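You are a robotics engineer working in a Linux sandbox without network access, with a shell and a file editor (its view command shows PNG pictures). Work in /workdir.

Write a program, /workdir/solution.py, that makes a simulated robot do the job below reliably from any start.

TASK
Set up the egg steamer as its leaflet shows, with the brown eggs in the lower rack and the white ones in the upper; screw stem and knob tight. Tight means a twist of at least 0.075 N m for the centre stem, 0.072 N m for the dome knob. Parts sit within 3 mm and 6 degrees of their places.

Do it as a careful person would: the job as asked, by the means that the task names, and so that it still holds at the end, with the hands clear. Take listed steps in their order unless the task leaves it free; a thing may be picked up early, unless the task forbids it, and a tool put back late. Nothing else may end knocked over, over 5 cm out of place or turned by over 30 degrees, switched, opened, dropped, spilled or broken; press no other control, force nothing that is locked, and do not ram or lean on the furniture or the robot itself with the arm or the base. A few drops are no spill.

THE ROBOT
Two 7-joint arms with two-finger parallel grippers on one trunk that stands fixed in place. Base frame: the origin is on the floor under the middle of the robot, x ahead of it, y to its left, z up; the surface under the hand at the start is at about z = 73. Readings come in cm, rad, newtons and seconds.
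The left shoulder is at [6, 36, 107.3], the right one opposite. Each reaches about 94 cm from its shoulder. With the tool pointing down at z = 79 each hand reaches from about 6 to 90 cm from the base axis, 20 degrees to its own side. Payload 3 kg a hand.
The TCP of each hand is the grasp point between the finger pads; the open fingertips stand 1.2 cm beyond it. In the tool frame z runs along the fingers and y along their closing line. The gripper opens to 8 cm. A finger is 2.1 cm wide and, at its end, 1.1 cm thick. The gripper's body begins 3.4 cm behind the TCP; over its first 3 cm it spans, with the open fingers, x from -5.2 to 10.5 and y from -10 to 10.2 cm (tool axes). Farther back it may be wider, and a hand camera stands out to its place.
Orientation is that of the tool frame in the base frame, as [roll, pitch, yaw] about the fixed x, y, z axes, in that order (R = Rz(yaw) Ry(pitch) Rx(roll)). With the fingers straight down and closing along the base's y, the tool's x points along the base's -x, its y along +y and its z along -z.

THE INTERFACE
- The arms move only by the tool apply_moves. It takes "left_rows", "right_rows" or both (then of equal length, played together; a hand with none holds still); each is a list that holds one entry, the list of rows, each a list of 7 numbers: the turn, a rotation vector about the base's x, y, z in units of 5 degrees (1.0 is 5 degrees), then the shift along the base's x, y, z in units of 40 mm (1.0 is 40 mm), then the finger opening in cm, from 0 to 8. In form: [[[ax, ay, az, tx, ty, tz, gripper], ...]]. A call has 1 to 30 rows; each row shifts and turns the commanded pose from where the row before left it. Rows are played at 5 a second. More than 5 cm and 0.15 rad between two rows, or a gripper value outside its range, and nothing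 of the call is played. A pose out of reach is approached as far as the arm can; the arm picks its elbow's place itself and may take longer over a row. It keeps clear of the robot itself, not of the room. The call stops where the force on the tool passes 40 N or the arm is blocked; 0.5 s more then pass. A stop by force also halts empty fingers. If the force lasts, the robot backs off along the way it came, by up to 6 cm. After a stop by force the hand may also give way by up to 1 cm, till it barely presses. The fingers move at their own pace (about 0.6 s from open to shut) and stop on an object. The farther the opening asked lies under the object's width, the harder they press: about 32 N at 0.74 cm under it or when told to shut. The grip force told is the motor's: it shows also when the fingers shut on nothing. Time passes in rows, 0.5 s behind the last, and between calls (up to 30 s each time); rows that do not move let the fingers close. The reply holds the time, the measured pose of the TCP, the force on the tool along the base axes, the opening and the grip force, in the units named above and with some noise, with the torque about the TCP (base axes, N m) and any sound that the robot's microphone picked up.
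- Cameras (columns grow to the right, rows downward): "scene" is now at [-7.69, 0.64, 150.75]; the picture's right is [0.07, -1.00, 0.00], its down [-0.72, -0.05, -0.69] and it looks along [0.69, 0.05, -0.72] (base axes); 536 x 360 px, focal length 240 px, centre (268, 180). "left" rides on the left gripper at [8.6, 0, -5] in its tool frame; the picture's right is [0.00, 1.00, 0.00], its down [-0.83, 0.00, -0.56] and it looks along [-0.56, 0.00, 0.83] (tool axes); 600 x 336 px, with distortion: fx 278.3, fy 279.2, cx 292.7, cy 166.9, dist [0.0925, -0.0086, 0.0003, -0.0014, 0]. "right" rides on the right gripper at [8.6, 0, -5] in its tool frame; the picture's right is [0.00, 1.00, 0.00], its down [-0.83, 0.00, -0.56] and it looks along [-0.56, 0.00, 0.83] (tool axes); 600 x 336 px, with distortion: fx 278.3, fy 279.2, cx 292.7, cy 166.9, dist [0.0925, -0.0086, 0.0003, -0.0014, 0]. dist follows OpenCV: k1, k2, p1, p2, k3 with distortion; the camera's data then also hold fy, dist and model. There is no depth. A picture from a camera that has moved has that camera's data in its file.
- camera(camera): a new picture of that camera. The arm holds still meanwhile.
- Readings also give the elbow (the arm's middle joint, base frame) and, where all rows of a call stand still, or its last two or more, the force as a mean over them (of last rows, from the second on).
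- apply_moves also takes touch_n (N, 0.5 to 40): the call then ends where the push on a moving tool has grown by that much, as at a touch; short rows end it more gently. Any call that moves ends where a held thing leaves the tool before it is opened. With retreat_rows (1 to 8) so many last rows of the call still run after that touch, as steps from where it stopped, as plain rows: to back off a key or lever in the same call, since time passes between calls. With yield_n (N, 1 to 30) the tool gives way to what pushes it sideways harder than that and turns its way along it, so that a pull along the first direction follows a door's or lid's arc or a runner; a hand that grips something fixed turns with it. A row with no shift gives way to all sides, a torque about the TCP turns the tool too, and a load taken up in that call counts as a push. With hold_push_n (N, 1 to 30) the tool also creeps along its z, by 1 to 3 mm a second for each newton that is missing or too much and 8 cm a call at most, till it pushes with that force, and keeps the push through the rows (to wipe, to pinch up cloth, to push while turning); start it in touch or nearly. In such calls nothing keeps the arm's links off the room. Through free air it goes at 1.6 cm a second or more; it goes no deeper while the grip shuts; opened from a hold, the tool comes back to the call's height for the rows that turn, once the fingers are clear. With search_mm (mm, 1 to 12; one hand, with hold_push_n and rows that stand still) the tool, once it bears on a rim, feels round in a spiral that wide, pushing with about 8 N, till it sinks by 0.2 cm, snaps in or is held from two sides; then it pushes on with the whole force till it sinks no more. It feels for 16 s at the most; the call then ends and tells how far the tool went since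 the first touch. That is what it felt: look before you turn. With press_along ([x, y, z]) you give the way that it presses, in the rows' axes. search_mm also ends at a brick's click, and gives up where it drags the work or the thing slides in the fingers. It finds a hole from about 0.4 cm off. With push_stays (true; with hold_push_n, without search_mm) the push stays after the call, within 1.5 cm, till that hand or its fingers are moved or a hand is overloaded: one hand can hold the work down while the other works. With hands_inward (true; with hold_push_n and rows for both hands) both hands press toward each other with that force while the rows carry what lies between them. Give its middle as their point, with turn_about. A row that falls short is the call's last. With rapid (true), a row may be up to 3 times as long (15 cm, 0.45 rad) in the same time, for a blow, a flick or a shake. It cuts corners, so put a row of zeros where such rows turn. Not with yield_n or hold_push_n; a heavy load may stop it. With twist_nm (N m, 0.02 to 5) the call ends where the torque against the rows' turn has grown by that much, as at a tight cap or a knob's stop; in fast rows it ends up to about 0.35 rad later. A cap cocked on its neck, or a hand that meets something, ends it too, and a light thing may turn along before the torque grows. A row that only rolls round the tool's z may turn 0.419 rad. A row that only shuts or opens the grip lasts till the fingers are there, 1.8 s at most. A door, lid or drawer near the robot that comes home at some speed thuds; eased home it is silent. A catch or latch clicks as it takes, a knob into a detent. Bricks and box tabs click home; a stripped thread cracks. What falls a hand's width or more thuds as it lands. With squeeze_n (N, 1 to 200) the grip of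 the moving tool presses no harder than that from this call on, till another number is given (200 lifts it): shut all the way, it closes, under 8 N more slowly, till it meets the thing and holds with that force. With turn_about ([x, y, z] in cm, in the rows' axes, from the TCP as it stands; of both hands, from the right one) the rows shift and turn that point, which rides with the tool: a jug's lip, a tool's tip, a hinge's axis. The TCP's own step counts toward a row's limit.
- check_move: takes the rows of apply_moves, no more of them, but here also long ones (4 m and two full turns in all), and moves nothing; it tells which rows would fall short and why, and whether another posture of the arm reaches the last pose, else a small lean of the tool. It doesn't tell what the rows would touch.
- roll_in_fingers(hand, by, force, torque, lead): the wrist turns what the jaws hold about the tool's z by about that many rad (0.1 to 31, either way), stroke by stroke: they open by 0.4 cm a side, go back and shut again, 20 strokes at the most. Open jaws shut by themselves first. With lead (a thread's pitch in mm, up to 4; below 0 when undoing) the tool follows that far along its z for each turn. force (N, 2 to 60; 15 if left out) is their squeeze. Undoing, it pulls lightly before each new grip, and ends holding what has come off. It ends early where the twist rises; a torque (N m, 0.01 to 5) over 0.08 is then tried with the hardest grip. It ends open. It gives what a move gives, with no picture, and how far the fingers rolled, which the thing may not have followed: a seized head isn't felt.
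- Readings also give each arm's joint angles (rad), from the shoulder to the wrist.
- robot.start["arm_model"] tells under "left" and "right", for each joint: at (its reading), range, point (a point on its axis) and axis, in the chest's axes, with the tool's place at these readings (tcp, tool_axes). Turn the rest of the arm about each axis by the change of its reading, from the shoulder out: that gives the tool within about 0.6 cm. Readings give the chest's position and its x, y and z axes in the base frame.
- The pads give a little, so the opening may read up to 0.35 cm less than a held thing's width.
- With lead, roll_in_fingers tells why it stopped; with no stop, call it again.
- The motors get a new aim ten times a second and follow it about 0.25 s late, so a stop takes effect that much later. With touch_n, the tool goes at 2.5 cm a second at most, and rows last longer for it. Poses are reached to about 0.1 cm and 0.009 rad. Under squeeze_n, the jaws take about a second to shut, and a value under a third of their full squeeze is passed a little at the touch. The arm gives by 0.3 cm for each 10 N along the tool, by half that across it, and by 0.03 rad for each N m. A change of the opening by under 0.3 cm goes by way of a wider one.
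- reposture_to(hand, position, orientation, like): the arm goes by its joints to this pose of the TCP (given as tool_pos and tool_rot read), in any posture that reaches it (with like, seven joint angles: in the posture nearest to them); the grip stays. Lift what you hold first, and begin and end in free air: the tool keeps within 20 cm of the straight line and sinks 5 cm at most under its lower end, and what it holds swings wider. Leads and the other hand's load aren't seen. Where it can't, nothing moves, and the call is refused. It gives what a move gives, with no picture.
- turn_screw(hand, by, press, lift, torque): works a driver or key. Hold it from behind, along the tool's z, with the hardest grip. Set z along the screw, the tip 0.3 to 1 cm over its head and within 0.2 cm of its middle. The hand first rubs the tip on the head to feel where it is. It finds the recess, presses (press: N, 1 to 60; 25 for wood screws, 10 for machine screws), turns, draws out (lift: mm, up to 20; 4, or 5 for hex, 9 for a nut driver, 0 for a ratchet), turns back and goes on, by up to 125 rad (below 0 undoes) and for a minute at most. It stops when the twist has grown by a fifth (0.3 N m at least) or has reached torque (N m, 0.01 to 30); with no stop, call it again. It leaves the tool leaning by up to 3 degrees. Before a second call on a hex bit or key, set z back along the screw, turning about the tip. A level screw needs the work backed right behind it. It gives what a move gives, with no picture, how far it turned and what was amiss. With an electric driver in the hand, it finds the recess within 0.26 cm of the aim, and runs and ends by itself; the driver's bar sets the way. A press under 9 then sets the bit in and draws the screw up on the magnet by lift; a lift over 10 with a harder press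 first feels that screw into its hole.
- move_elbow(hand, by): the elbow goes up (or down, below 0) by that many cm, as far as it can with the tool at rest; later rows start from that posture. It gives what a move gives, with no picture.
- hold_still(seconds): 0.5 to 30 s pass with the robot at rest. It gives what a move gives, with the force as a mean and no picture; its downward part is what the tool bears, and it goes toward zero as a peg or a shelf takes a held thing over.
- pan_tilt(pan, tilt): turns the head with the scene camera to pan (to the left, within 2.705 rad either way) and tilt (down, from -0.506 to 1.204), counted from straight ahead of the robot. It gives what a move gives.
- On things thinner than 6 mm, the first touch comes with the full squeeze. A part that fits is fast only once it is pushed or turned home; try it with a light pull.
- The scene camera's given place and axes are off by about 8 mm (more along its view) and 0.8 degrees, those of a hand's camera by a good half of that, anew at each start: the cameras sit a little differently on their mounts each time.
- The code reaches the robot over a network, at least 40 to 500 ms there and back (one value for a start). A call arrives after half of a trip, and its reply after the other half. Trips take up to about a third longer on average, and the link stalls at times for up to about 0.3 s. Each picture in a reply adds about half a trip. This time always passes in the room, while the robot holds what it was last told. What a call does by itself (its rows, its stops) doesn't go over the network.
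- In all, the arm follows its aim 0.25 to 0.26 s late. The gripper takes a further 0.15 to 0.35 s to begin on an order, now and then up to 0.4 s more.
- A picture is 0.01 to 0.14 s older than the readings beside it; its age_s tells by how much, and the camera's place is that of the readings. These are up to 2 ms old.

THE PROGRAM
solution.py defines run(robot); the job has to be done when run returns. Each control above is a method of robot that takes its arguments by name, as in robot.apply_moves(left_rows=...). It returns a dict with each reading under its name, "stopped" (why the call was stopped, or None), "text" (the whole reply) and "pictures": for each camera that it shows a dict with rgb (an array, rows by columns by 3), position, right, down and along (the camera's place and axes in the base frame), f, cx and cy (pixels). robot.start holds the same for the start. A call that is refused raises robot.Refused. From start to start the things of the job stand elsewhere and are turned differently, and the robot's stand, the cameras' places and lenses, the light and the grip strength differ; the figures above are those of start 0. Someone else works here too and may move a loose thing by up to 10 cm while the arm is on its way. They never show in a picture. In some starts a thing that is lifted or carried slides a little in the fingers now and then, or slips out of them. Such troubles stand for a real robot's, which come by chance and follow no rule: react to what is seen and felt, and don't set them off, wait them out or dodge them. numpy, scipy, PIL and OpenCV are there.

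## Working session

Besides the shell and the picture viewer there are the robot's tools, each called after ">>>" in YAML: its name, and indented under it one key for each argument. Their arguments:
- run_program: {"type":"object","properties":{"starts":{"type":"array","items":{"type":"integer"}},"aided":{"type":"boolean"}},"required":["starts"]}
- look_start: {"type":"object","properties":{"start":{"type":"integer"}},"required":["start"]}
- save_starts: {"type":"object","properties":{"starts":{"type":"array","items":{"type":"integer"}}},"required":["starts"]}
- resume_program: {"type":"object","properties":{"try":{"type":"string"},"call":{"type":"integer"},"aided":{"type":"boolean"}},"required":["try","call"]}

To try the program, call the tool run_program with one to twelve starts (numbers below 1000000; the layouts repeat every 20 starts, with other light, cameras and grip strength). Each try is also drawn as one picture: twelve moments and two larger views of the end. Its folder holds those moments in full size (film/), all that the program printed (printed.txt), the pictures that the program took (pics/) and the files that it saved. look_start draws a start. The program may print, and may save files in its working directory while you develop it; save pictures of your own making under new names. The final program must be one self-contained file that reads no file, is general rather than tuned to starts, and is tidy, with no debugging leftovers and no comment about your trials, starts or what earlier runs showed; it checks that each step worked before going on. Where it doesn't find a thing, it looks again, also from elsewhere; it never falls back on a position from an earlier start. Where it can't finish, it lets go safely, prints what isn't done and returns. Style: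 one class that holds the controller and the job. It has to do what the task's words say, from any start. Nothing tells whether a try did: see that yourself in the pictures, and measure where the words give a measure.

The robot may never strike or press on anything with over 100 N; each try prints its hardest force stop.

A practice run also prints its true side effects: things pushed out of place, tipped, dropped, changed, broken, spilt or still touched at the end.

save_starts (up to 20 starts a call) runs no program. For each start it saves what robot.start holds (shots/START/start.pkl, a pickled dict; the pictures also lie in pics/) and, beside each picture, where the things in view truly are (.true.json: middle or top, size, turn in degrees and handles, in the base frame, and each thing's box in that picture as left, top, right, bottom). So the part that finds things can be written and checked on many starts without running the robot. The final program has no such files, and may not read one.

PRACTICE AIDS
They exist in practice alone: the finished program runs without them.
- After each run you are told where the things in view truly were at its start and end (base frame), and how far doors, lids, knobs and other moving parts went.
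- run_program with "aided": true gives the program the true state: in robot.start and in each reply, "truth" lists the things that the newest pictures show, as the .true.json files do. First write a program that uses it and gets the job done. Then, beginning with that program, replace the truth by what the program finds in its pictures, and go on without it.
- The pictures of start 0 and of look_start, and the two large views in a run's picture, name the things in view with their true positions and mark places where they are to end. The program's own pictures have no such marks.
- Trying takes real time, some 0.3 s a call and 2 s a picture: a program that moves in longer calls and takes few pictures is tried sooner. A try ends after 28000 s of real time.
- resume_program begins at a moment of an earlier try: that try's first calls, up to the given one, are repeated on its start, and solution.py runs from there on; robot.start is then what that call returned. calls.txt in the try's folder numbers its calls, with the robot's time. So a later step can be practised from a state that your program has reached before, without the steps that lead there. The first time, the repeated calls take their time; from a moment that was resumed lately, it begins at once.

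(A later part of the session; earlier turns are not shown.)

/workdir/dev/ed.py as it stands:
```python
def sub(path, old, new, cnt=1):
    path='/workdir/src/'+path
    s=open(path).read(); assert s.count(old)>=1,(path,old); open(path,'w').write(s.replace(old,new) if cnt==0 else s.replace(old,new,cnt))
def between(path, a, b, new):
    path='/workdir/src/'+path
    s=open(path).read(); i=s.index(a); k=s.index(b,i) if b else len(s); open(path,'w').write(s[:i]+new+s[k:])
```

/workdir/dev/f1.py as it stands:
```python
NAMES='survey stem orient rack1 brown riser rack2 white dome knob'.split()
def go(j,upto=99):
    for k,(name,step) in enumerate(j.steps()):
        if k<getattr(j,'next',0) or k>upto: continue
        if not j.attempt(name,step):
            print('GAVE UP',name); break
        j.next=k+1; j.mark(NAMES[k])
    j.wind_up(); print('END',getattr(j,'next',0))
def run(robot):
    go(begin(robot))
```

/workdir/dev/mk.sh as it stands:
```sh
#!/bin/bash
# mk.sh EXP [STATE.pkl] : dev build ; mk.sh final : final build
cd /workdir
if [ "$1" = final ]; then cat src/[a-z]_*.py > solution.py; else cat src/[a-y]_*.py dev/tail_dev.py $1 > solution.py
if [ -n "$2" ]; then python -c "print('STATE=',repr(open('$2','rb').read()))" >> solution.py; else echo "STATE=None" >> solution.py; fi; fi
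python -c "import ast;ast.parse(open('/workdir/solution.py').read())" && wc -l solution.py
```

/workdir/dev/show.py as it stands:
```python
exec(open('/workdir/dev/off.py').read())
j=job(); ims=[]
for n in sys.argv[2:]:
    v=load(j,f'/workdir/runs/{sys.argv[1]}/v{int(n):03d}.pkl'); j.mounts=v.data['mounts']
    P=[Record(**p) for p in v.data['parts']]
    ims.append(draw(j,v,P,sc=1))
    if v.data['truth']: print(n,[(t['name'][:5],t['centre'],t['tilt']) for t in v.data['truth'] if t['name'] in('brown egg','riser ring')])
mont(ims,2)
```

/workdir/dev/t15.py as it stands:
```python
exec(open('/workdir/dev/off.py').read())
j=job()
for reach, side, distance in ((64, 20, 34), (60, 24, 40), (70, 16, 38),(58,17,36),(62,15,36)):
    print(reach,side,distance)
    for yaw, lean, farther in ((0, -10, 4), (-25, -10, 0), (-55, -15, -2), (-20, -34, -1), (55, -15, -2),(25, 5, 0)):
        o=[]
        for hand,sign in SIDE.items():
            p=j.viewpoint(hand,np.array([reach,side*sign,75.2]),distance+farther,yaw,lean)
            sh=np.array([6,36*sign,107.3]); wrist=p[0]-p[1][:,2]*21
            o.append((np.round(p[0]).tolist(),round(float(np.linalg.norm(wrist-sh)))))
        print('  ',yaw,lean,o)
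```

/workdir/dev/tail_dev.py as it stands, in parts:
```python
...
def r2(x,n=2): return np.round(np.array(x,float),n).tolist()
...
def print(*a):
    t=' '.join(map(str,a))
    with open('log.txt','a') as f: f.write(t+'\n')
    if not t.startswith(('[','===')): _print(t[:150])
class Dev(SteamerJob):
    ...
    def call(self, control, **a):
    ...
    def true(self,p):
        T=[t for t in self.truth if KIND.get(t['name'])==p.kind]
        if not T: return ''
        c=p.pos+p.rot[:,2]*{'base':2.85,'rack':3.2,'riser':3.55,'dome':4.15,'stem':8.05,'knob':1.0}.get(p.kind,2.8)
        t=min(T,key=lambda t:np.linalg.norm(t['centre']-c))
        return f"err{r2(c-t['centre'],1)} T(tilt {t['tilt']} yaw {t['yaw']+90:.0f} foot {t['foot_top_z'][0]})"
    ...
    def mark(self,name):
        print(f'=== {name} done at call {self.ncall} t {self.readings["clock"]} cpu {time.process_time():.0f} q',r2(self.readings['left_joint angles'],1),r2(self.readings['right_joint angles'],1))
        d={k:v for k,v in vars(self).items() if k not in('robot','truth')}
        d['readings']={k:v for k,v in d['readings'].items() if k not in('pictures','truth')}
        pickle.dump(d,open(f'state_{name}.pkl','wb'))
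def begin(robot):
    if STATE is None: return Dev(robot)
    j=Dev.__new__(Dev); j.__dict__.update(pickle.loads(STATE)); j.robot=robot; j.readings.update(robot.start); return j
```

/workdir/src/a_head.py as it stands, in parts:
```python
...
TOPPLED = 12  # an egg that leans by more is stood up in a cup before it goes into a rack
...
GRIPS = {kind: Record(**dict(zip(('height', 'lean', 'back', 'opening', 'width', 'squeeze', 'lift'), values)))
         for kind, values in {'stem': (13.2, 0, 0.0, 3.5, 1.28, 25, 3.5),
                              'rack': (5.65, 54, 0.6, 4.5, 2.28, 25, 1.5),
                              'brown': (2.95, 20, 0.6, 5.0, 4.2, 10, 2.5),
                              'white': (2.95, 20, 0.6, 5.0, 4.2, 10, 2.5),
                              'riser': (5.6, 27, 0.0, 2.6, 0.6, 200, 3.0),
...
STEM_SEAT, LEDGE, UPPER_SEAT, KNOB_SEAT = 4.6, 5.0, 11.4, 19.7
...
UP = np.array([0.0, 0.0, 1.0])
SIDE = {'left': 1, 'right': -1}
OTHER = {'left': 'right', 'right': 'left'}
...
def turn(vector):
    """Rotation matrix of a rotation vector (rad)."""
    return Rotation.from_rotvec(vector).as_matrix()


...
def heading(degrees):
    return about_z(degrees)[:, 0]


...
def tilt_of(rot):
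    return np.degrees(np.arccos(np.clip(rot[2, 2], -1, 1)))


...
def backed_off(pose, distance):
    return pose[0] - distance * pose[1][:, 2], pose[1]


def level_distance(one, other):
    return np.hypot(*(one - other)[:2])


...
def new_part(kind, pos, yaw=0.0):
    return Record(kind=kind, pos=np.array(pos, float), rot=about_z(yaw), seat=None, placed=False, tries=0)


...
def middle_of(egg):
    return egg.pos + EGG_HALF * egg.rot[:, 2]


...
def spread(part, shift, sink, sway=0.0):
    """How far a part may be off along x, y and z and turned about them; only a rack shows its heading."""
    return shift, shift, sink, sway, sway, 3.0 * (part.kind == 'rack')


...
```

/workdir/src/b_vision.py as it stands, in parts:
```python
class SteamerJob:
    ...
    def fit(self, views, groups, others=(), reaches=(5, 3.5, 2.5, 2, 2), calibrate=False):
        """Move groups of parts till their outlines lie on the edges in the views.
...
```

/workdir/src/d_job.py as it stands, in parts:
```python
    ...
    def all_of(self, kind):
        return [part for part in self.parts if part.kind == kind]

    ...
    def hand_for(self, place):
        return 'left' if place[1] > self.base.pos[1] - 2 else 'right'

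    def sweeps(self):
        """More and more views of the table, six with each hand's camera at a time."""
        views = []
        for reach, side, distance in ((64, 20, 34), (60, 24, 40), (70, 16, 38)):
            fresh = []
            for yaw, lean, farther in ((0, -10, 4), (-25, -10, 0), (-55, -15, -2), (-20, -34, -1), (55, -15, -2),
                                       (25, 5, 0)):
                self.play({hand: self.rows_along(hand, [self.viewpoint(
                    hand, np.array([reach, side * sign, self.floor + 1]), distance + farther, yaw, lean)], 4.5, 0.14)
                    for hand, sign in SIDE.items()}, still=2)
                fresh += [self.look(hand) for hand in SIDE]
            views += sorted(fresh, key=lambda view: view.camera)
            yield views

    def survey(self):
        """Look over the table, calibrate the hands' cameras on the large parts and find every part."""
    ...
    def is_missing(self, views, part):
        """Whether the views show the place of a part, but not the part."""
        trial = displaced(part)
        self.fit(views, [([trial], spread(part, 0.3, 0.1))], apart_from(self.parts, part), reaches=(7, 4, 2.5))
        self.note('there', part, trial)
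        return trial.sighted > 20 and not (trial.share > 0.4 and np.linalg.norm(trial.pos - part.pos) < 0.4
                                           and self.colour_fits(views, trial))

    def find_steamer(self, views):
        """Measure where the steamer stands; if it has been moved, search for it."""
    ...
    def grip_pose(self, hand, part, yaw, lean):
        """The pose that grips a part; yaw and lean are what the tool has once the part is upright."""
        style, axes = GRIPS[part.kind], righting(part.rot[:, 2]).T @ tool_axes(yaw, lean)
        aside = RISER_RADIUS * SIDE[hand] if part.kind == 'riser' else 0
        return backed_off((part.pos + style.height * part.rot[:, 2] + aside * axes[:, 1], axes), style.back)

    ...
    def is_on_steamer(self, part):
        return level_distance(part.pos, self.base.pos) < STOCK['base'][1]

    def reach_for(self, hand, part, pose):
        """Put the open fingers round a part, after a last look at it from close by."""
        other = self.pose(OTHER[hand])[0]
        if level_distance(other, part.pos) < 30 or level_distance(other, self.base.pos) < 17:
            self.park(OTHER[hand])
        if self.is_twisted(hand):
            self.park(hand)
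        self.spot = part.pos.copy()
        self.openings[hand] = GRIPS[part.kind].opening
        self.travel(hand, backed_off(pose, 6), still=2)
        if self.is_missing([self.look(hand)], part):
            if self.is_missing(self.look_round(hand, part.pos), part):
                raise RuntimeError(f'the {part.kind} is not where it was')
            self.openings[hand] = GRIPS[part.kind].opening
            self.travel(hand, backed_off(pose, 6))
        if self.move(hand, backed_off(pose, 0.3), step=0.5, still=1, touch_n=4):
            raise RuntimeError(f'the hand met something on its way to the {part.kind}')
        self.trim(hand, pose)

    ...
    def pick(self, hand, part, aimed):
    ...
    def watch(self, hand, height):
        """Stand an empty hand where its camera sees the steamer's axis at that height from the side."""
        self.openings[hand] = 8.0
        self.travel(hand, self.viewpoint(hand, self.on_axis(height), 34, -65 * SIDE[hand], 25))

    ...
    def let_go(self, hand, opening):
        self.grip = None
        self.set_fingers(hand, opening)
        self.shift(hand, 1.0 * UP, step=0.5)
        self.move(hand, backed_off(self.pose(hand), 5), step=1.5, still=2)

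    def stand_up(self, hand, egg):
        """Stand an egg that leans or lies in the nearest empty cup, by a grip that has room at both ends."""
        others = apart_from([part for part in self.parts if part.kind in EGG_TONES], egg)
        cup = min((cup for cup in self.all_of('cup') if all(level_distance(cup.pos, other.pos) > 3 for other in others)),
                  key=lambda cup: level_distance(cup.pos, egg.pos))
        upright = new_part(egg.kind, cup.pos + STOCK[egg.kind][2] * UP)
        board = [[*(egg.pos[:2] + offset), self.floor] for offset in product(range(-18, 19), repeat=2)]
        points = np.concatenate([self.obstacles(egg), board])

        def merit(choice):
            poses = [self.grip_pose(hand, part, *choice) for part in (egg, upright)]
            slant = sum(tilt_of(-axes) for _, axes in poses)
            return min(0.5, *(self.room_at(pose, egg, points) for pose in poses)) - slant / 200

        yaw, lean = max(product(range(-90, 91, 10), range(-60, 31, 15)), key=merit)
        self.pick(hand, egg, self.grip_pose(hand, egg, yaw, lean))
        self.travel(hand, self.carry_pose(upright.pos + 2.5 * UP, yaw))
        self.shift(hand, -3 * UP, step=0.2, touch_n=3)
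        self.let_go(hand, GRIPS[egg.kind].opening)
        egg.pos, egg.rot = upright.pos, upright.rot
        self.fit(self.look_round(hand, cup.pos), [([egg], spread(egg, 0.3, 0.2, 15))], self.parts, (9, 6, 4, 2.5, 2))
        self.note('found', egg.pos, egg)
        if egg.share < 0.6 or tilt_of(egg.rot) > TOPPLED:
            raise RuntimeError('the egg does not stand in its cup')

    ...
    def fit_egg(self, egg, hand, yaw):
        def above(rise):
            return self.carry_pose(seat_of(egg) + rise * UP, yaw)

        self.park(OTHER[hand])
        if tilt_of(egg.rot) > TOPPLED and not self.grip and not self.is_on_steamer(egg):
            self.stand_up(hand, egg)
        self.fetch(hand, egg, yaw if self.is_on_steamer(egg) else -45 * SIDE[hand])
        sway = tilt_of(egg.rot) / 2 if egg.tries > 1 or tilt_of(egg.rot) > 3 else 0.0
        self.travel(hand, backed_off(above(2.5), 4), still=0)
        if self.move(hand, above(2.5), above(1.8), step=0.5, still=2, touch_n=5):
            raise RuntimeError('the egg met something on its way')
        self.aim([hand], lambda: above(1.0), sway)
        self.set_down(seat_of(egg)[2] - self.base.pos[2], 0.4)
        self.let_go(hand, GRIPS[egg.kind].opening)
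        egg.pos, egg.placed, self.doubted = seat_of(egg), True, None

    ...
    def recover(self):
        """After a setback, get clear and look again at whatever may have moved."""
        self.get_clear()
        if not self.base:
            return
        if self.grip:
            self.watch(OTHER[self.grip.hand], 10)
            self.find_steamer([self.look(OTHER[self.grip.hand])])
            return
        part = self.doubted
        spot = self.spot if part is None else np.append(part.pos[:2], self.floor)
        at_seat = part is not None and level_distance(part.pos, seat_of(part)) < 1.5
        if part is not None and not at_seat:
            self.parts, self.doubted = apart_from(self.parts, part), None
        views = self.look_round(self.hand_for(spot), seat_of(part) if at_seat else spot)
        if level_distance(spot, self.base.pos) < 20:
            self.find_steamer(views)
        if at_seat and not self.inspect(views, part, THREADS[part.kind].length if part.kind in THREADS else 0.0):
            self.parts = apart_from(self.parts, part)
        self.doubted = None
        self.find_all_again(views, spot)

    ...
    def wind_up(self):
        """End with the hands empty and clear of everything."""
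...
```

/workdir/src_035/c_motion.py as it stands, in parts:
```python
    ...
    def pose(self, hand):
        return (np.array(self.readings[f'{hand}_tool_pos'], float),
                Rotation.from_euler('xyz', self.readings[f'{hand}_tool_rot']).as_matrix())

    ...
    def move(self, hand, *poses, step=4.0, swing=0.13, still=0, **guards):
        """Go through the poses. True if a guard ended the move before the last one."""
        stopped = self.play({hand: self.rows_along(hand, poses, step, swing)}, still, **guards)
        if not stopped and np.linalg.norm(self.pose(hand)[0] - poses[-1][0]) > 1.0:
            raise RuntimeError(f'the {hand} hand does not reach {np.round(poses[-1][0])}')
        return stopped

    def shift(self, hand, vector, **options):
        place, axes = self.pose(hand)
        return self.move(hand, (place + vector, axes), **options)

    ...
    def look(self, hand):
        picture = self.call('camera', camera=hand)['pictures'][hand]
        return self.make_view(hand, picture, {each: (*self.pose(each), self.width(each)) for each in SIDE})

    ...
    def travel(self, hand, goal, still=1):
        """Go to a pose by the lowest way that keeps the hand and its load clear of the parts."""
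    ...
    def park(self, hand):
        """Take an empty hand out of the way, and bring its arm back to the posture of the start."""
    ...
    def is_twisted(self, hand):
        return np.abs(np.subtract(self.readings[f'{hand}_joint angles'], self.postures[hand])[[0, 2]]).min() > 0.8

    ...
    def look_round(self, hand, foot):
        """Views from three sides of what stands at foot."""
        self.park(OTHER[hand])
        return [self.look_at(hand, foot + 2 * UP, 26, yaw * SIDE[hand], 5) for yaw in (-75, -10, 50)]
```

```bash
cd /workdir; sed -i 's/^j=job()/j=job(); j.sights={h:np.array([[8.6,0,-5],[-.56,0,.83]]) for h in SIDE}/' dev/t15.py; python dev/t15.py
```

```text
64 20 34
   0 -10 [([56.0, 20.0, 104.0], 59), ([56.0, -20.0, 104.0], 59)]
   -25 -10 [([58.0, 23.0, 100.0], 59), ([58.0, -17.0, 100.0], 60)]
   -55 -15 [([62.0, 23.0, 98.0], 63), ([62.0, -17.0, 98.0], 62)]
   -20 -34 [([68.0, 19.0, 99.0], 77), ([68.0, -21.0, 99.0], 74)]
   55 -15 [([62.0, 17.0, 98.0], 62), ([62.0, -23.0, 98.0], 63)]
   25 5 [([53.0, 15.0, 97.0], 51), ([53.0, -25.0, 97.0], 47)]
60 24 40
   0 -10 [([50.0, 24.0, 109.0], 54), ([50.0, -24.0, 109.0], 54)]
   -25 -10 [([52.0, 28.0, 105.0], 54), ([52.0, -20.0, 105.0], 55)]
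   -55 -15 [([57.0, 28.0, 104.0], 58), ([57.0, -20.0, 104.0], 58)]
   -20 -34 [([64.0, 23.0, 105.0], 73), ([64.0, -25.0, 105.0], 71)]
   55 -15 [([57.0, 20.0, 104.0], 58), ([57.0, -28.0, 104.0], 58)]
   25 5 [([45.0, 17.0, 102.0], 45), ([45.0, -31.0, 102.0], 41)]
70 16 38
   0 -10 [([60.0, 16.0, 107.0], 65), ([60.0, -16.0, 107.0], 65)]
   -25 -10 [([63.0, 19.0, 104.0], 65), ([63.0, -13.0, 104.0], 66)]
   -55 -15 [([67.0, 20.0, 102.0], 69), ([67.0, -12.0, 102.0], 69)]
   -20 -34 [([74.0, 15.0, 103.0], 84), ([74.0, -17.0, 103.0], 82)]
   55 -15 [([67.0, 12.0, 102.0], 69), ([67.0, -20.0, 102.0], 69)]
   25 5 [([56.0, 10.0, 101.0], 58), ([56.0, -22.0, 101.0], 52)]
58 17 36
   0 -10 [([49.0, 17.0, 105.0], 54), ([49.0, -17.0, 105.0], 54)]
   -25 -10 [([52.0, 20.0, 102.0], 54), ([52.0, -14.0, 102.0], 55)]
   -55 -15 [([56.0, 20.0, 100.0], 58), ([56.0, -14.0, 100.0], 57)]
   -20 -34 [([62.0, 16.0, 101.0], 72), ([62.0, -18.0, 101.0], 69)]
   55 -15 [([56.0, 14.0, 100.0], 57), ([56.0, -20.0, 100.0], 58)]
   25 5 [([46.0, 11.0, 99.0], 47), ([46.0, -23.0, 99.0], 42)]
62 15 36
   0 -10 [([53.0, 15.0, 105.0], 58), ([53.0, -15.0, 105.0], 58)]
   -25 -10 [([56.0, 18.0, 102.0], 58), ([56.0, -12.0, 102.0], 59)]
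   -55 -15 [([60.0, 18.0, 100.0], 62), ([60.0, -12.0, 100.0], 62)]
   -20 -34 [([66.0, 14.0, 101.0], 77), ([66.0, -16.0, 101.0], 74)]
   55 -15 [([60.0, 12.0, 100.0], 62), ([60.0, -18.0, 100.0], 62)]
   25 5 [([50.0, 9.0, 99.0], 52), ([50.0, -21.0, 99.0], 46)]
```

```bash
cd /workdir; python - <<'E'
exec(open('dev/ed.py').read())
sub('d_job.py','(70, 16, 38)','(58, 17, 36)')
E
cat > dev/f8.py <<'E'
# tilt eggs in their cups, then recover and stand them up
rng=np.random.default_rng()
def run(robot):
    j=begin(robot); j.survey(); j.mark('survey')
    rack=new_part('rack',j.base.pos+LEDGE*UP)
    for n,(kind,idx,ang,mat) in enumerate((('brown',1,22,0),('white',2,35,0),('brown',2,50,0),('white',0,90,1),('brown',0,35,0))):
        p=sorted(j.all_of(kind),key=lambda p:p.pos[0])[idx]
        hand=rng.choice(['left','right']).item() if kind=='brown' else 'right'
        try:
            j.park(OTHER[hand])
            yaw=-45*SIDE[hand]
            j.pick(hand,p,j.grip_pose(hand,p,yaw,45 if ang>60 else 20))
            mid=middle_of(p); place,axes=j.pose(hand)
            axis=heading(yaw+90+(rng.uniform(-60,60) if ang<40 else 0))
            R=turn(np.radians(ang)*axis)
            off=np.array([-6.5,0,0]) if mat else np.zeros(3)
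            j.shift(hand,2*UP+off)
            j.move(hand,(mid+off+R@(place-mid)+UP,R@axes))
            j.shift(hand,-5.5*UP,step=0.2,touch_n=3)
            j.let_go(hand,5.2)
            p.seat=(rack,np.zeros(3)); j.doubted=p
            j.recover()
            j.call('camera',camera=hand)
            q=max(j.all_of(kind),key=lambda q:tilt_of(q.rot))
            print('CASE',kind,hand,ang,'seen tilt %.0f'%tilt_of(q.rot),r2(q.pos,1),j.true(q),'v',j.n)
            if tilt_of(q.rot)>TOPPLED:
                j.stand_up(hand,q); j.doubted=None
                print('STOOD',kind,'tilt %.0f'%tilt_of(q.rot),j.true(q),'v',j.n)
        except RuntimeError as e:
            print('ERR',p.kind,e,'v',j.n); j.mark('err%d'%n)
            try: j.recover()
            except RuntimeError as e: print('ERR2',e)
    j.wind_up()
E
dev/mk.sh dev/f8.py
```

```text
1532 solution.py
```

>>> run_program:
  starts: [38,39]
  aided: true

```text
start 38: the program crashed; ended at 195 s after 95 calls; force stops 0; side effects: none; picture: runs/041_start38/film.png
truly, at the start (base frame, cm): steamer base middle [69.0, 4.5, 77.0], turned -90.0 degrees; egg rack middle [72.4, -28.3, 77.4], turned -90.0 degrees; brown egg middle [53.5, -8.9, 77.4], turned -90.0 degrees; brown egg middle [60.5, -8.9, 77.4], turned -90.0 degrees; brown egg middle [67.5, -8.9, 77.4], turned -90.0 degrees; brown egg middle [74.5, -8.9, 77.4], turned -90.0 degrees; egg rack middle [55.6, -28.3, 77.4], turned -90.0 degrees; white egg middle [53.5, -15.7, 77.4], turned -90.0 degrees; white egg middle [60.5, -15.7, 77.4], turned -90.0 degrees; white egg middle [67.5, -15.7, 77.4], turned -90.0 degrees; white egg middle [74.5, -15.7, 77.4], turned -90.0 degrees; riser ring middle [72.6, 36.0, 77.7],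 turned -90.0 degrees; steamer dome middle [55.4, 36.0, 78.3], turned -90.0 degrees; centre stem middle [70.0, 19.5, 82.5], turned -90.0 degrees; dome knob middle [59.0, 19.5, 75.2], turned -90.0 degrees; stem holder middle [70.0, 19.5, 75.6], turned -90.0 degrees
truly, at the end (base frame, cm): steamer base middle [69.0, 4.5, 77.0], turned -90.0 degrees; egg rack middle [72.4, -28.3, 77.4], turned -90.0 degrees; brown egg middle [53.5, -8.9, 77.4], turned -90.0 degrees; brown egg middle [60.6, -8.8, 77.4], turned -90.0 degrees; brown egg middle [67.5, -8.9, 77.4], turned -90.0 degrees; brown egg middle [74.5, -8.9, 77.4], turned -90.0 degrees; egg rack middle [55.6, -28.3, 77.4], turned -90.0 degrees; white egg middle [53.5, -15.7, 77.4], turned -90.0 degrees; white egg middle [60.5, -15.7, 77.4], turned -90.0 degrees; white egg middle [67.8, -15.6, 77.1], turned -101.0 degrees; white egg middle [74.5, -15.7, 77.4], turned -90.0 degrees; riser ring middle [72.6, 36.0, 77.7], turned -90.0 degrees; steamer dome middle [55.4, 36.0, 78.3], turned -90.0 degrees; centre stem middle [70.0, 19.5, 82.5], turned -90.0 degrees; dome knob middle [59.0, 19.5, 75.2], turned -90.0 degrees; pulp egg holder middle [64.0, -12.3, 75.1], turned -90.0 degrees
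CASE brown left 22 seen tilt 27 [59.6, -8.6, 74.9] err[0.0, -0.1, 0.1] T(tilt 27 yaw -2 foot 73.4) v 17
STOOD brown tilt 2 err[-0.0, -0.0, 0.2] T(tilt 0 yaw 0 foot 74.6) v 21
CASE white right 35 seen tilt 26 [66.6, -15.6, 74.8] err[-0.0, -0.1, 0.1] T(tilt 29 yaw -7 foot 73.7) v 26
   ! 92 apply_moves ['stopped in row 5 (right hand): the held thing left the tool; the commanded pose is now the measured one']
ERR white the white has left the fingers v 27
Traceback (most recent call last):
  File "solution.py", line 1525, in run
    j.stand_up(hand,q); j.doubted=None
    ~~~~~~~~~~^^^^^^^^
  File "solution.py", line 1105, in stand_up
    self.pick(hand, egg, self.grip_pose(hand, egg, yaw, lean))
    ~~~~~~~~~^^^^^^^^^^^^^^^^^^^^^^^^^^^^^^^^^^^^^^^^^^^^^^^^^
  File "solution.py", line 970, in pick
    self.lift()
    ~~~~~~~~~^^
  File "solution.py", line 986, in lift
    if self.shift(self.grip.hand, rise * UP, step=0.5, touch_n=8):
       ~~~~~~~~~~^^^^^^^^^^^^^^^^^^^^^^^^^^^^^^^^^^^^^^^^^^^^^^^^
  File "solution.py", line 703, in shift
    return self.move(hand, (place + vector, axes), **options)
           ~~~~~~~~~^^^^^^^^^^^^^^^^^^^^^^^^^^^^^^^^^^^^^^^^^
  File "solution.py", line 696, in move
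    stopped = self.play({hand: self.rows_along(hand, poses, step, swing)}, still, **guards)
  File "solution.py", line 685, in play
    raise RuntimeError(f'the {kind} has left the fingers')
RuntimeError: the white has left the fingers

During handling of the above exception, another exception occurred:

Traceback (most recent call last):
  File "solution.py", line 1529, in run
    try: j.recover()
         ~~~~~~~~~^^
  File "solution.py", line 1383, in recover
    at_seat = part is not None and level_distance(part.pos, seat_of(part)) < 1.5
                                                            ~~~~~~~^^^^^^
  File "solution.py", line 190, in seat_of
    support, offset = part.seat
    ^^^^^^^^^^^^^^^
TypeError: cannot unpack non-iterable NoneType object

start 39: the program crashed; ended at 249 s after 123 calls; force stops 0; side effects: steamer egg02 is still touched; picture: runs/041_start39/film.png
truly, at the start (base frame, cm): steamer base middle [69.0, 4.5, 77.0], turned -90.0 degrees; egg rack middle [72.4, -28.3, 77.4], turned -90.0 degrees; brown egg middle [53.5, -8.9, 77.4], turned -90.0 degrees; brown egg middle [60.5, -8.9, 77.4], turned -90.0 degrees; brown egg middle [67.5, -8.9, 77.4], turned -90.0 degrees; brown egg middle [74.5, -8.9, 77.4], turned -90.0 degrees; egg rack middle [55.6, -28.3, 77.4], turned -90.0 degrees; white egg middle [53.5, -15.7, 77.4], turned -90.0 degrees; white egg middle [60.5, -15.7, 77.4], turned -90.0 degrees; white egg middle [67.5, -15.7, 77.4], turned -90.0 degrees; white egg middle [74.5, -15.7, 77.4], turned -90.0 degrees; riser ring middle [72.6, 36.0, 77.7], turned -90.0 degrees; steamer dome middle [55.4, 36.0, 78.3], turned -90.0 degrees; centre stem middle [70.0, 19.5, 82.5], turned -90.0 degrees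; dome knob middle [59.0, 19.5, 75.2], turned -90.0 degrees; pulp egg holder middle [64.0, -12.3, 75.1], turned -90.0 degrees
truly, at the end (base frame, cm): steamer base middle [69.0, 4.5, 77.0], turned -90.0 degrees; egg rack middle [72.4, -28.3, 77.4], turned -90.0 degrees; brown egg middle [53.5, -8.9, 77.4], turned -90.0 degrees; brown egg middle [60.5, -8.9, 77.4], turned -78.0 degrees; brown egg middle [56.0, 46.1, 103.1], turned -47.0 degrees; brown egg middle [74.5, -8.9, 77.4], turned -90.0 degrees; egg rack middle [55.6, -28.3, 77.4], turned -90.0 degrees; white egg middle [53.5, -15.7, 77.4], turned -90.0 degrees; white egg middle [60.5, -15.7, 77.4], turned -90.0 degrees; white egg middle [67.3, -15.6, 77.4], turned -91.0 degrees; white egg middle [74.5, -15.7, 77.4], turned -90.0 degrees; riser ring middle [72.6, 36.0, 77.7], turned -90.0 degrees; steamer dome middle [55.4, 36.0, 78.3], turned -90.0 degrees; centre stem middle [70.0, 19.5, 82.5], turned -90.0 degrees; dome knob middle [59.0, 19.5, 75.2], turned -90.0 degrees; pulp egg holder middle [64.0, -12.3, 75.1], turned -90.0 degrees
CASE brown left 22 seen tilt 27 [59.5, -9.1, 74.8] err[-0.0, 0.0, 0.0] T(tilt 29 yaw 11 foot 73.6) v 17
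STOOD brown tilt 3 err[0.0, 0.0, 0.1] T(tilt 0 yaw 12 foot 74.6) v 21
CASE white right 35 seen tilt 33 [66.3, -16.1, 74.9] err[-0.1, -0.0, 0.1] T(tilt 36 yaw 1 foot 73.5) v 26
STOOD white tilt 1 err[-0.0, -0.1, 0.0] T(tilt 0 yaw -1 foot 74.6) v 30
   ! 113 apply_moves ['left hand out of reach, approached as far as the arm can: row 5 (row 5: the arm is stretched; short by 0.3 cm and 0.07 rad)']
ERR brown a pose is out of reach v 31
   ! 115 apply_moves ['right hand out of reach, approached as far as the arm can: row 5 (row 5: the arm would meet the other arm; short by 2.1 cm and 
ERR2 a pose is out of reach
ERR white the hand met something on its way to the white v 32
Traceback (most recent call last):
  File "solution.py", line 1510, in run
    j.pick(hand,p,j.grip_pose(hand,p,yaw,45 if ang>60 else 20))
    ~~~~~~^^^^^^^^^^^^^^^^^^^^^^^^^^^^^^^^^^^^^^^^^^^^^^^^^^^^^
  File "solution.py", line 961, in pick
    self.reach_for(hand, part, aimed)
    ~~~~~~~~~~~~~~^^^^^^^^^^^^^^^^^^^
  File "solution.py", line 947, in reach_for
    raise RuntimeError(f'the hand met something on its way to the {part.kind}')
RuntimeError: the hand met something on its way to the white

During handling of the above exception, another exception occurred:

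Traceback (most recent call last):
  File "solution.py", line 1529, in run
    try: j.recover()
         ~~~~~~~~~^^
  File "solution.py", line 1383, in recover
    at_seat = part is not None and level_distance(part.pos, seat_of(part)) < 1.5
                                                            ~~~~~~~^^^^^^
  File "solution.py", line 190, in seat_of
    support, offset = part.seat
    ^^^^^^^^^^^^^^^
TypeError: cannot unpack non-iterable NoneType object
```

```bash
cd /workdir; cat runs/041_start38/log.txt | cut -c1-220; tail -12 runs/041_start38/calls.txt | cut -c1-250; python dev/show.py 041_start38 18 26 27 21
```

```text
=== survey done at call 18 t 12.8 cpu 29 q [0.5, 0.0, -0.0, 2.4, -0.1, 0.7, 0.9] [-0.0, -0.1, 0.2, 2.5, 0.1, 0.7, -0.3]
[21 v13 t46] there brown d [-0.04, 0.12, 0.06] tilt 0.0 yaw -0 sh 0.90/97 err[-0.0, -0.0, 0.1] T(tilt 0 yaw 0 foot 74.6)
[26 v13 t54] took 0.0 brown  p [60.39, -8.82, 78.09] yaw -45 F [-0.2, -0.4, -0.3] Mz -0.04 w 4.08 7.9
[40 v16 t79] there rack d [-0.01, 0.07, 0.0] tilt 0.0 yaw 0 sh 0.77/523 err[0.1, -0.1, 0.1] T(tilt 0 yaw 0 foot 74.2)
[40 v16 t79] there rack d [0.01, 0.04, -0.02] tilt 0.0 yaw 0 sh 0.84/645 err[0.0, -0.0, 0.1] T(tilt 0 yaw 0 foot 74.2)
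[40 v16 t79] there riser d [-0.01, -0.16, -0.05] tilt 0.0 yaw 0 sh 0.75/4 err[-0.0, 0.0, 0.2] T(tilt 0 yaw 0 foot 74.2)
[40 v16 t79] there dome d [0.0, 0.0, 0.0] tilt 0.0 yaw 0 sh 0.00/0 err[-0.0, -0.0, 0.2] T(tilt 0 yaw 0 foot 74.2)
[40 v16 t79] there brown d [-0.06, -0.02, -0.03] tilt 0.0 yaw 0 sh 0.94/111 err[0.0, 0.0, 0.1] T(tilt 0 yaw 0 foot 74.6)
[40 v16 t79] there brown d [-0.0, -0.0, 0.02] tilt 0.0 yaw -0 sh 0.89/142 err[-0.0, -0.0, 0.1] T(tilt 0 yaw 0 foot 74.6)
[40 v16 t79] there brown d [-0.01, -0.0, 0.01] tilt 0.0 yaw -0 sh 0.90/215 err[-0.0, -0.1, 0.1] T(tilt 0 yaw 0 foot 74.6)
[40 v16 t79] there white d [0.02, -0.0, 0.0] tilt 0.0 yaw -0 sh 0.97/223 err[0.0, -0.1, 0.1] T(tilt 0 yaw 0 foot 74.6)
[40 v16 t79] there white d [0.01, 0.0, 0.01] tilt 0.0 yaw -0 sh 0.96/187 err[0.0, -0.1, 0.1] T(tilt 0 yaw 0 foot 74.6)
[40 v16 t79] there white d [-0.03, 0.03, -0.03] tilt 0.0 yaw -0 sh 0.94/115 err[0.1, -0.0, 0.1] T(tilt 0 yaw 0 foot 74.6)
[40 v16 t79] there white d [-0.02, 0.01, -0.0] tilt 0.0 yaw -0 sh 0.95/146 err[0.0, -0.0, 0.1] T(tilt 0 yaw 0 foot 74.6)
[40 v16 t79] there stem d [-0.03, 0.01, -0.0] tilt 0.0 yaw 0 sh 0.91/22 err[-0.0, 0.0, 0.2] T(tilt 0 yaw 0 foot 74.5)
[40 v16 t79] there knob d [-0.1, -0.11, -0.05] tilt 0.0 yaw 0 sh 1.00/38 err[-0.0, 0.0, 0.1] T(tilt 0 yaw 0 foot 74.2)
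[40 v16 t79] found brown False [59.58, -8.59, 74.85] tilt 27.4 yaw -16 sh 0.92/165 err[0.0, -0.1, 0.1] T(tilt 27 yaw -2 foot 73.4) | base [68.93, 4.48, 74.28] err[-0.1, -0.0, 0.1] T(tilt 0 yaw 0 foot 74.2)
CASE brown left 22 seen tilt 27 [59.6, -8.6, 74.9] err[0.0, -0.1, 0.1] T(tilt 27 yaw -2 foot 73.4) v 17
[44 v18 t101] there brown d [0.02, 0.12, 0.04] tilt 27.4 yaw -16 sh 0.91/128 err[0.0, -0.1, 0.1] T(tilt 27 yaw -2 foot 73.4)
[49 v18 t109] took 0.0 brown  p [60.86, -9.26, 78.03] yaw -30 F [-0.6, -0.2, 0.2] Mz 0.04 w 4.19 8.1
[61 v21 t127] found brown False [60.69, -8.87, 74.76] tilt 2.3 yaw -0 sh 0.97/193 err[-0.0, -0.0, 0.2] T(tilt 0 yaw 0 foot 74.6) | base [68.93, 4.48, 74.28] err[-0.1, -0.0, 0.1] T(tilt 0 yaw 0 foot 74.2)
STOOD brown tilt 2 err[-0.0, -0.0, 0.2] T(tilt 0 yaw 0 foot 74.6) v 21
[64 v22 t134] there white d [-0.09, -0.11, -0.0] tilt 0.0 yaw -0 sh 0.93/95 err[0.0, -0.0, 0.1] T(tilt 0 yaw 0 foot 74.6)
[68 v22 t141] took 0.0 white  p [67.44, -15.89, 78.23] yaw 45 F [-0.1, 0.2, -0.4] Mz 0.0 w 4.06 8.1
[84 v25 t163] there rack d [0.01, 0.0, -0.04] tilt 0.0 yaw 0 sh 0.77/872 err[0.1, -0.1, 0.1] T(tilt 0 yaw 0 foot 74.2)
[84 v25 t163] there rack d [-0.02, -0.04, -0.02] tilt 0.0 yaw 0 sh 0.82/1115 err[0.0, -0.0, 0.1] T(tilt 0 yaw 0 foot 74.2)
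[84 v25 t163] there riser d [0.0, 0.0, 0.0] tilt 0.0 yaw 0 sh 0.00/0 err[-0.0, 0.0, 0.2] T(tilt 0 yaw 0 foot 74.2)
[84 v25 t163] there dome d [0.0, 0.0, 0.0] tilt 0.0 yaw 0 sh 0.00/0 err[-0.0, -0.0, 0.2] T(tilt 0 yaw 0 foot 74.2)
[84 v25 t163] there brown d [-0.09, -0.03, 0.01] tilt 0.0 yaw 0 sh 0.96/134 err[0.0, 0.0, 0.1] T(tilt 0 yaw 0 foot 74.6)
[84 v25 t163] there brown d [-0.03, -0.01, 0.01] tilt 0.0 yaw -0 sh 0.93/166 err[-0.0, -0.0, 0.1] T(tilt 0 yaw 0 foot 74.6)
[84 v25 t163] there brown d [0.0, -0.03, 0.02] tilt 0.0 yaw 0 sh 0.95/167 err[-0.0, -0.1, 0.1] T(tilt 0 yaw 0 foot 74.6)
[84 v25 t163] there white d [0.01, -0.02, 0.02] tilt 0.0 yaw -0 sh 0.98/189 err[0.0, -0.1, 0.1] T(tilt 0 yaw 0 foot 74.6)
[84 v25 t163] there white d [-0.02, -0.01, 0.01] tilt 0.0 yaw -0 sh 0.93/214 err[0.0, -0.1, 0.1] T(tilt 0 yaw 0 foot 74.6)
[84 v25 t163] there white d [-0.06, 0.01, -0.01] tilt 0.0 yaw -0 sh 0.94/139 err[0.1, -0.0, 0.1] T(tilt 0 yaw 0 foot 74.6)
[84 v25 t163] there stem d [0.0, 0.0, 0.0] tilt 0.0 yaw 0 sh 0.00/0 err[-0.0, 0.0, 0.2] T(tilt 0 yaw 0 foot 74.5)
[84 v25 t163] there knob d [-0.09, -0.09, -0.02] tilt 0.0 yaw 0 sh 1.00/18 err[-0.0, 0.0, 0.1] T(tilt 0 yaw 0 foot 74.2)
[84 v25 t163] there brown d [-0.0, -0.09, -0.02] tilt 2.3 yaw -0 sh 0.95/204 err[-0.0, -0.0, 0.2] T(tilt 0 yaw 0 foot 74.6)
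[84 v25 t163] found white False [66.56, -15.63, 74.78] tilt 25.8 yaw 2 sh 0.87/157 err[-0.0, -0.1, 0.1] T(tilt 29 yaw -7 foot 73.7) | base [68.93, 4.48, 74.28] err[-0.1, -0.0, 0.1] T(tilt 0 yaw 0 foot 74.2)
CASE white right 35 seen tilt 26 [66.6, -15.6, 74.8] err[-0.0, -0.1, 0.1] T(tilt 29 yaw -7 foot 73.7) v 26
[87 v27 t182] there white d [0.01, -0.03, 0.01] tilt 25.8 yaw 2 sh 0.93/118 err[-0.0, -0.1, 0.1] T(tilt 29 yaw -7 foot 73.7)
[91 v27 t189] took 0.0 white  p [67.96, -15.81, 78.05] yaw 18 F [0.4, 0.4, -1.0] Mz 0.03 w 4.16 9.0
   ! 92 apply_moves ['stopped in row 5 (right hand): the held thing left the tool; the commanded pose is now the measured one']
ERR white the white has left the fingers v 27
=== err1 done at call 92 t 191.6 cpu 59 q [0.0, -0.0, -0.2, 2.3, -0.0, 0.9, -0.2] [0.1, 0.8, 0.2, 1.6, 0.0, 0.9, -0.1]
84 163.3 s camera
85 166.1 s camera
86 182.2 s apply_moves
87 182.3 s camera
88 185.5 s apply_moves
89 186.5 s apply_moves
90 187.4 s apply_moves
91 189.0 s apply_moves
92 191.6 s apply_moves
93 192.8 s apply_moves
94 193.7 s apply_moves
95 195.5 s apply_moves
18 [('brown', [53.5, -8.9, 77.4], 0), ('brown', [60.7, -9.1, 77.2], 27), ('brown', [67.5, -8.9, 77.4], 0), ('brown', [74.5, -8.9, 77.4], 0), ('riser', [72.6, 36.0, 77.7], 0)]
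26 [('brown', [53.5, -8.9, 77.4], 0), ('brown', [60.6, -8.8, 77.4], 0), ('brown', [67.5, -8.9, 77.4], 0), ('brown', [74.5, -8.9, 77.4], 0), ('riser', [72.6, 36.0, 77.7], 0)]
27 [('brown', [53.5, -8.9, 77.4], 0), ('brown', [60.6, -8.8, 77.4], 0), ('brown', [67.5, -8.9, 77.4], 0), ('brown', [74.5, -8.9, 77.4], 0), ('riser', [72.6, 36.0, 77.7], 0)]
21 [('brown', [53.5, -8.9, 77.4], 0), ('brown', [60.6, -8.8, 77.4], 0), ('brown', [67.5, -8.9, 77.4], 0), ('brown', [74.5, -8.9, 77.4], 0), ('riser', [72.6, 36.0, 77.7], 0)]
```

View /workdir/dev/v.png

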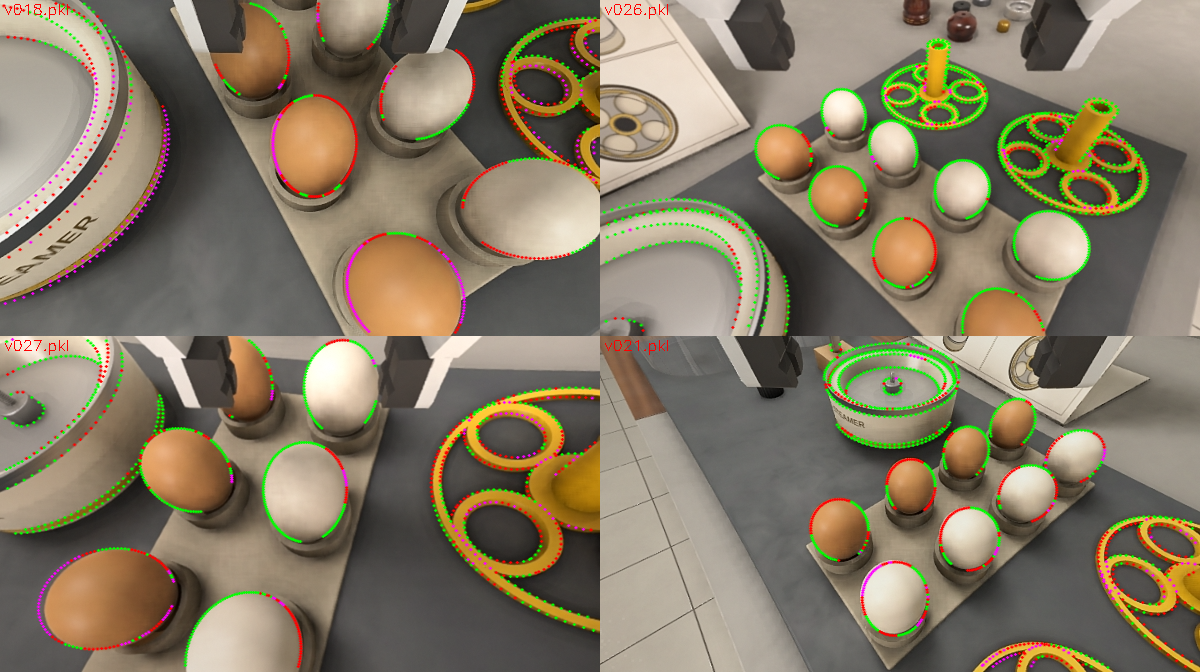

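```bash
cd /workdir; python - <<'E'
exec(open('dev/ed.py').read())
between('d_job.py','    def reach_for(','        if self.move(hand, backed_off(pose, 0.3)','''    def hover(self, hand, part, pose):
        """Open the fingers a little way back from a grip, with the other hand out of the way."""
        other = self.pose(OTHER[hand])[0]
        if level_distance(other, part.pos) < 30 or level_distance(other, self.base.pos) < 17:
            self.park(OTHER[hand])
        if self.is_twisted(hand):
            self.park(hand)
        self.openings[hand] = GRIPS[part.kind].opening
        self.travel(hand, backed_off(pose, 6), still=2)

    def reach_for(self, hand, part, pose):
        """Put the open fingers round a part, after a last look at it from close by."""
        self.spot = part.pos.copy()
        self.hover(hand, part, pose)
        if self.is_missing([self.look(hand)], part):
            if self.is_missing(self.look_round(self.hand_for(part.pos), part.pos), part):
                raise RuntimeError(f'the {part.kind} is not where it was')
            self.hover(hand, part, pose)
''')
sub('d_job.py','''    def stand_up(self, hand, egg):
        """Stand an egg that leans or lies in the nearest empty cup, by a grip that has room at both ends."""
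''','''    def stand_up(self, egg):
        """Stand an egg that leans or lies in the nearest empty cup, by a grip that has room at both ends."""
        hand = self.hand_for(egg.pos)
''')
sub('d_job.py','self.fit(self.look_round(hand, cup.pos), [([egg], spread(egg, 0.3, 0.2, 15))], self.parts, (9, 6, 4, 2.5, 2))',
 'views = self.look_round(self.hand_for(cup.pos), cup.pos)\n        self.fit(views, [([egg], spread(egg, 0.3, 0.2, 15))], self.parts, reaches=(9, 6, 4, 2.5, 2))')
sub('d_job.py','''        self.park(OTHER[hand])
        if tilt_of(egg.rot) > TOPPLED and not self.grip and not self.is_on_steamer(egg):
            self.stand_up(hand, egg)
''','''        if tilt_of(egg.rot) > TOPPLED and not self.grip and not self.is_on_steamer(egg):
            self.stand_up(egg)
        self.park(OTHER[hand])
''')
sub('d_job.py','''            self.watch(OTHER[self.grip.hand], 10)
            self.find_steamer([self.look(OTHER[self.grip.hand])])
            return
''','''            if self.is_on_steamer(self.grip.part):
                self.watch(OTHER[self.grip.hand], 10)
                self.find_steamer([self.look(OTHER[self.grip.hand])])
            return
''')
E
dev/mk.sh dev/f1.py
```

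```text
1515 solution.py
```

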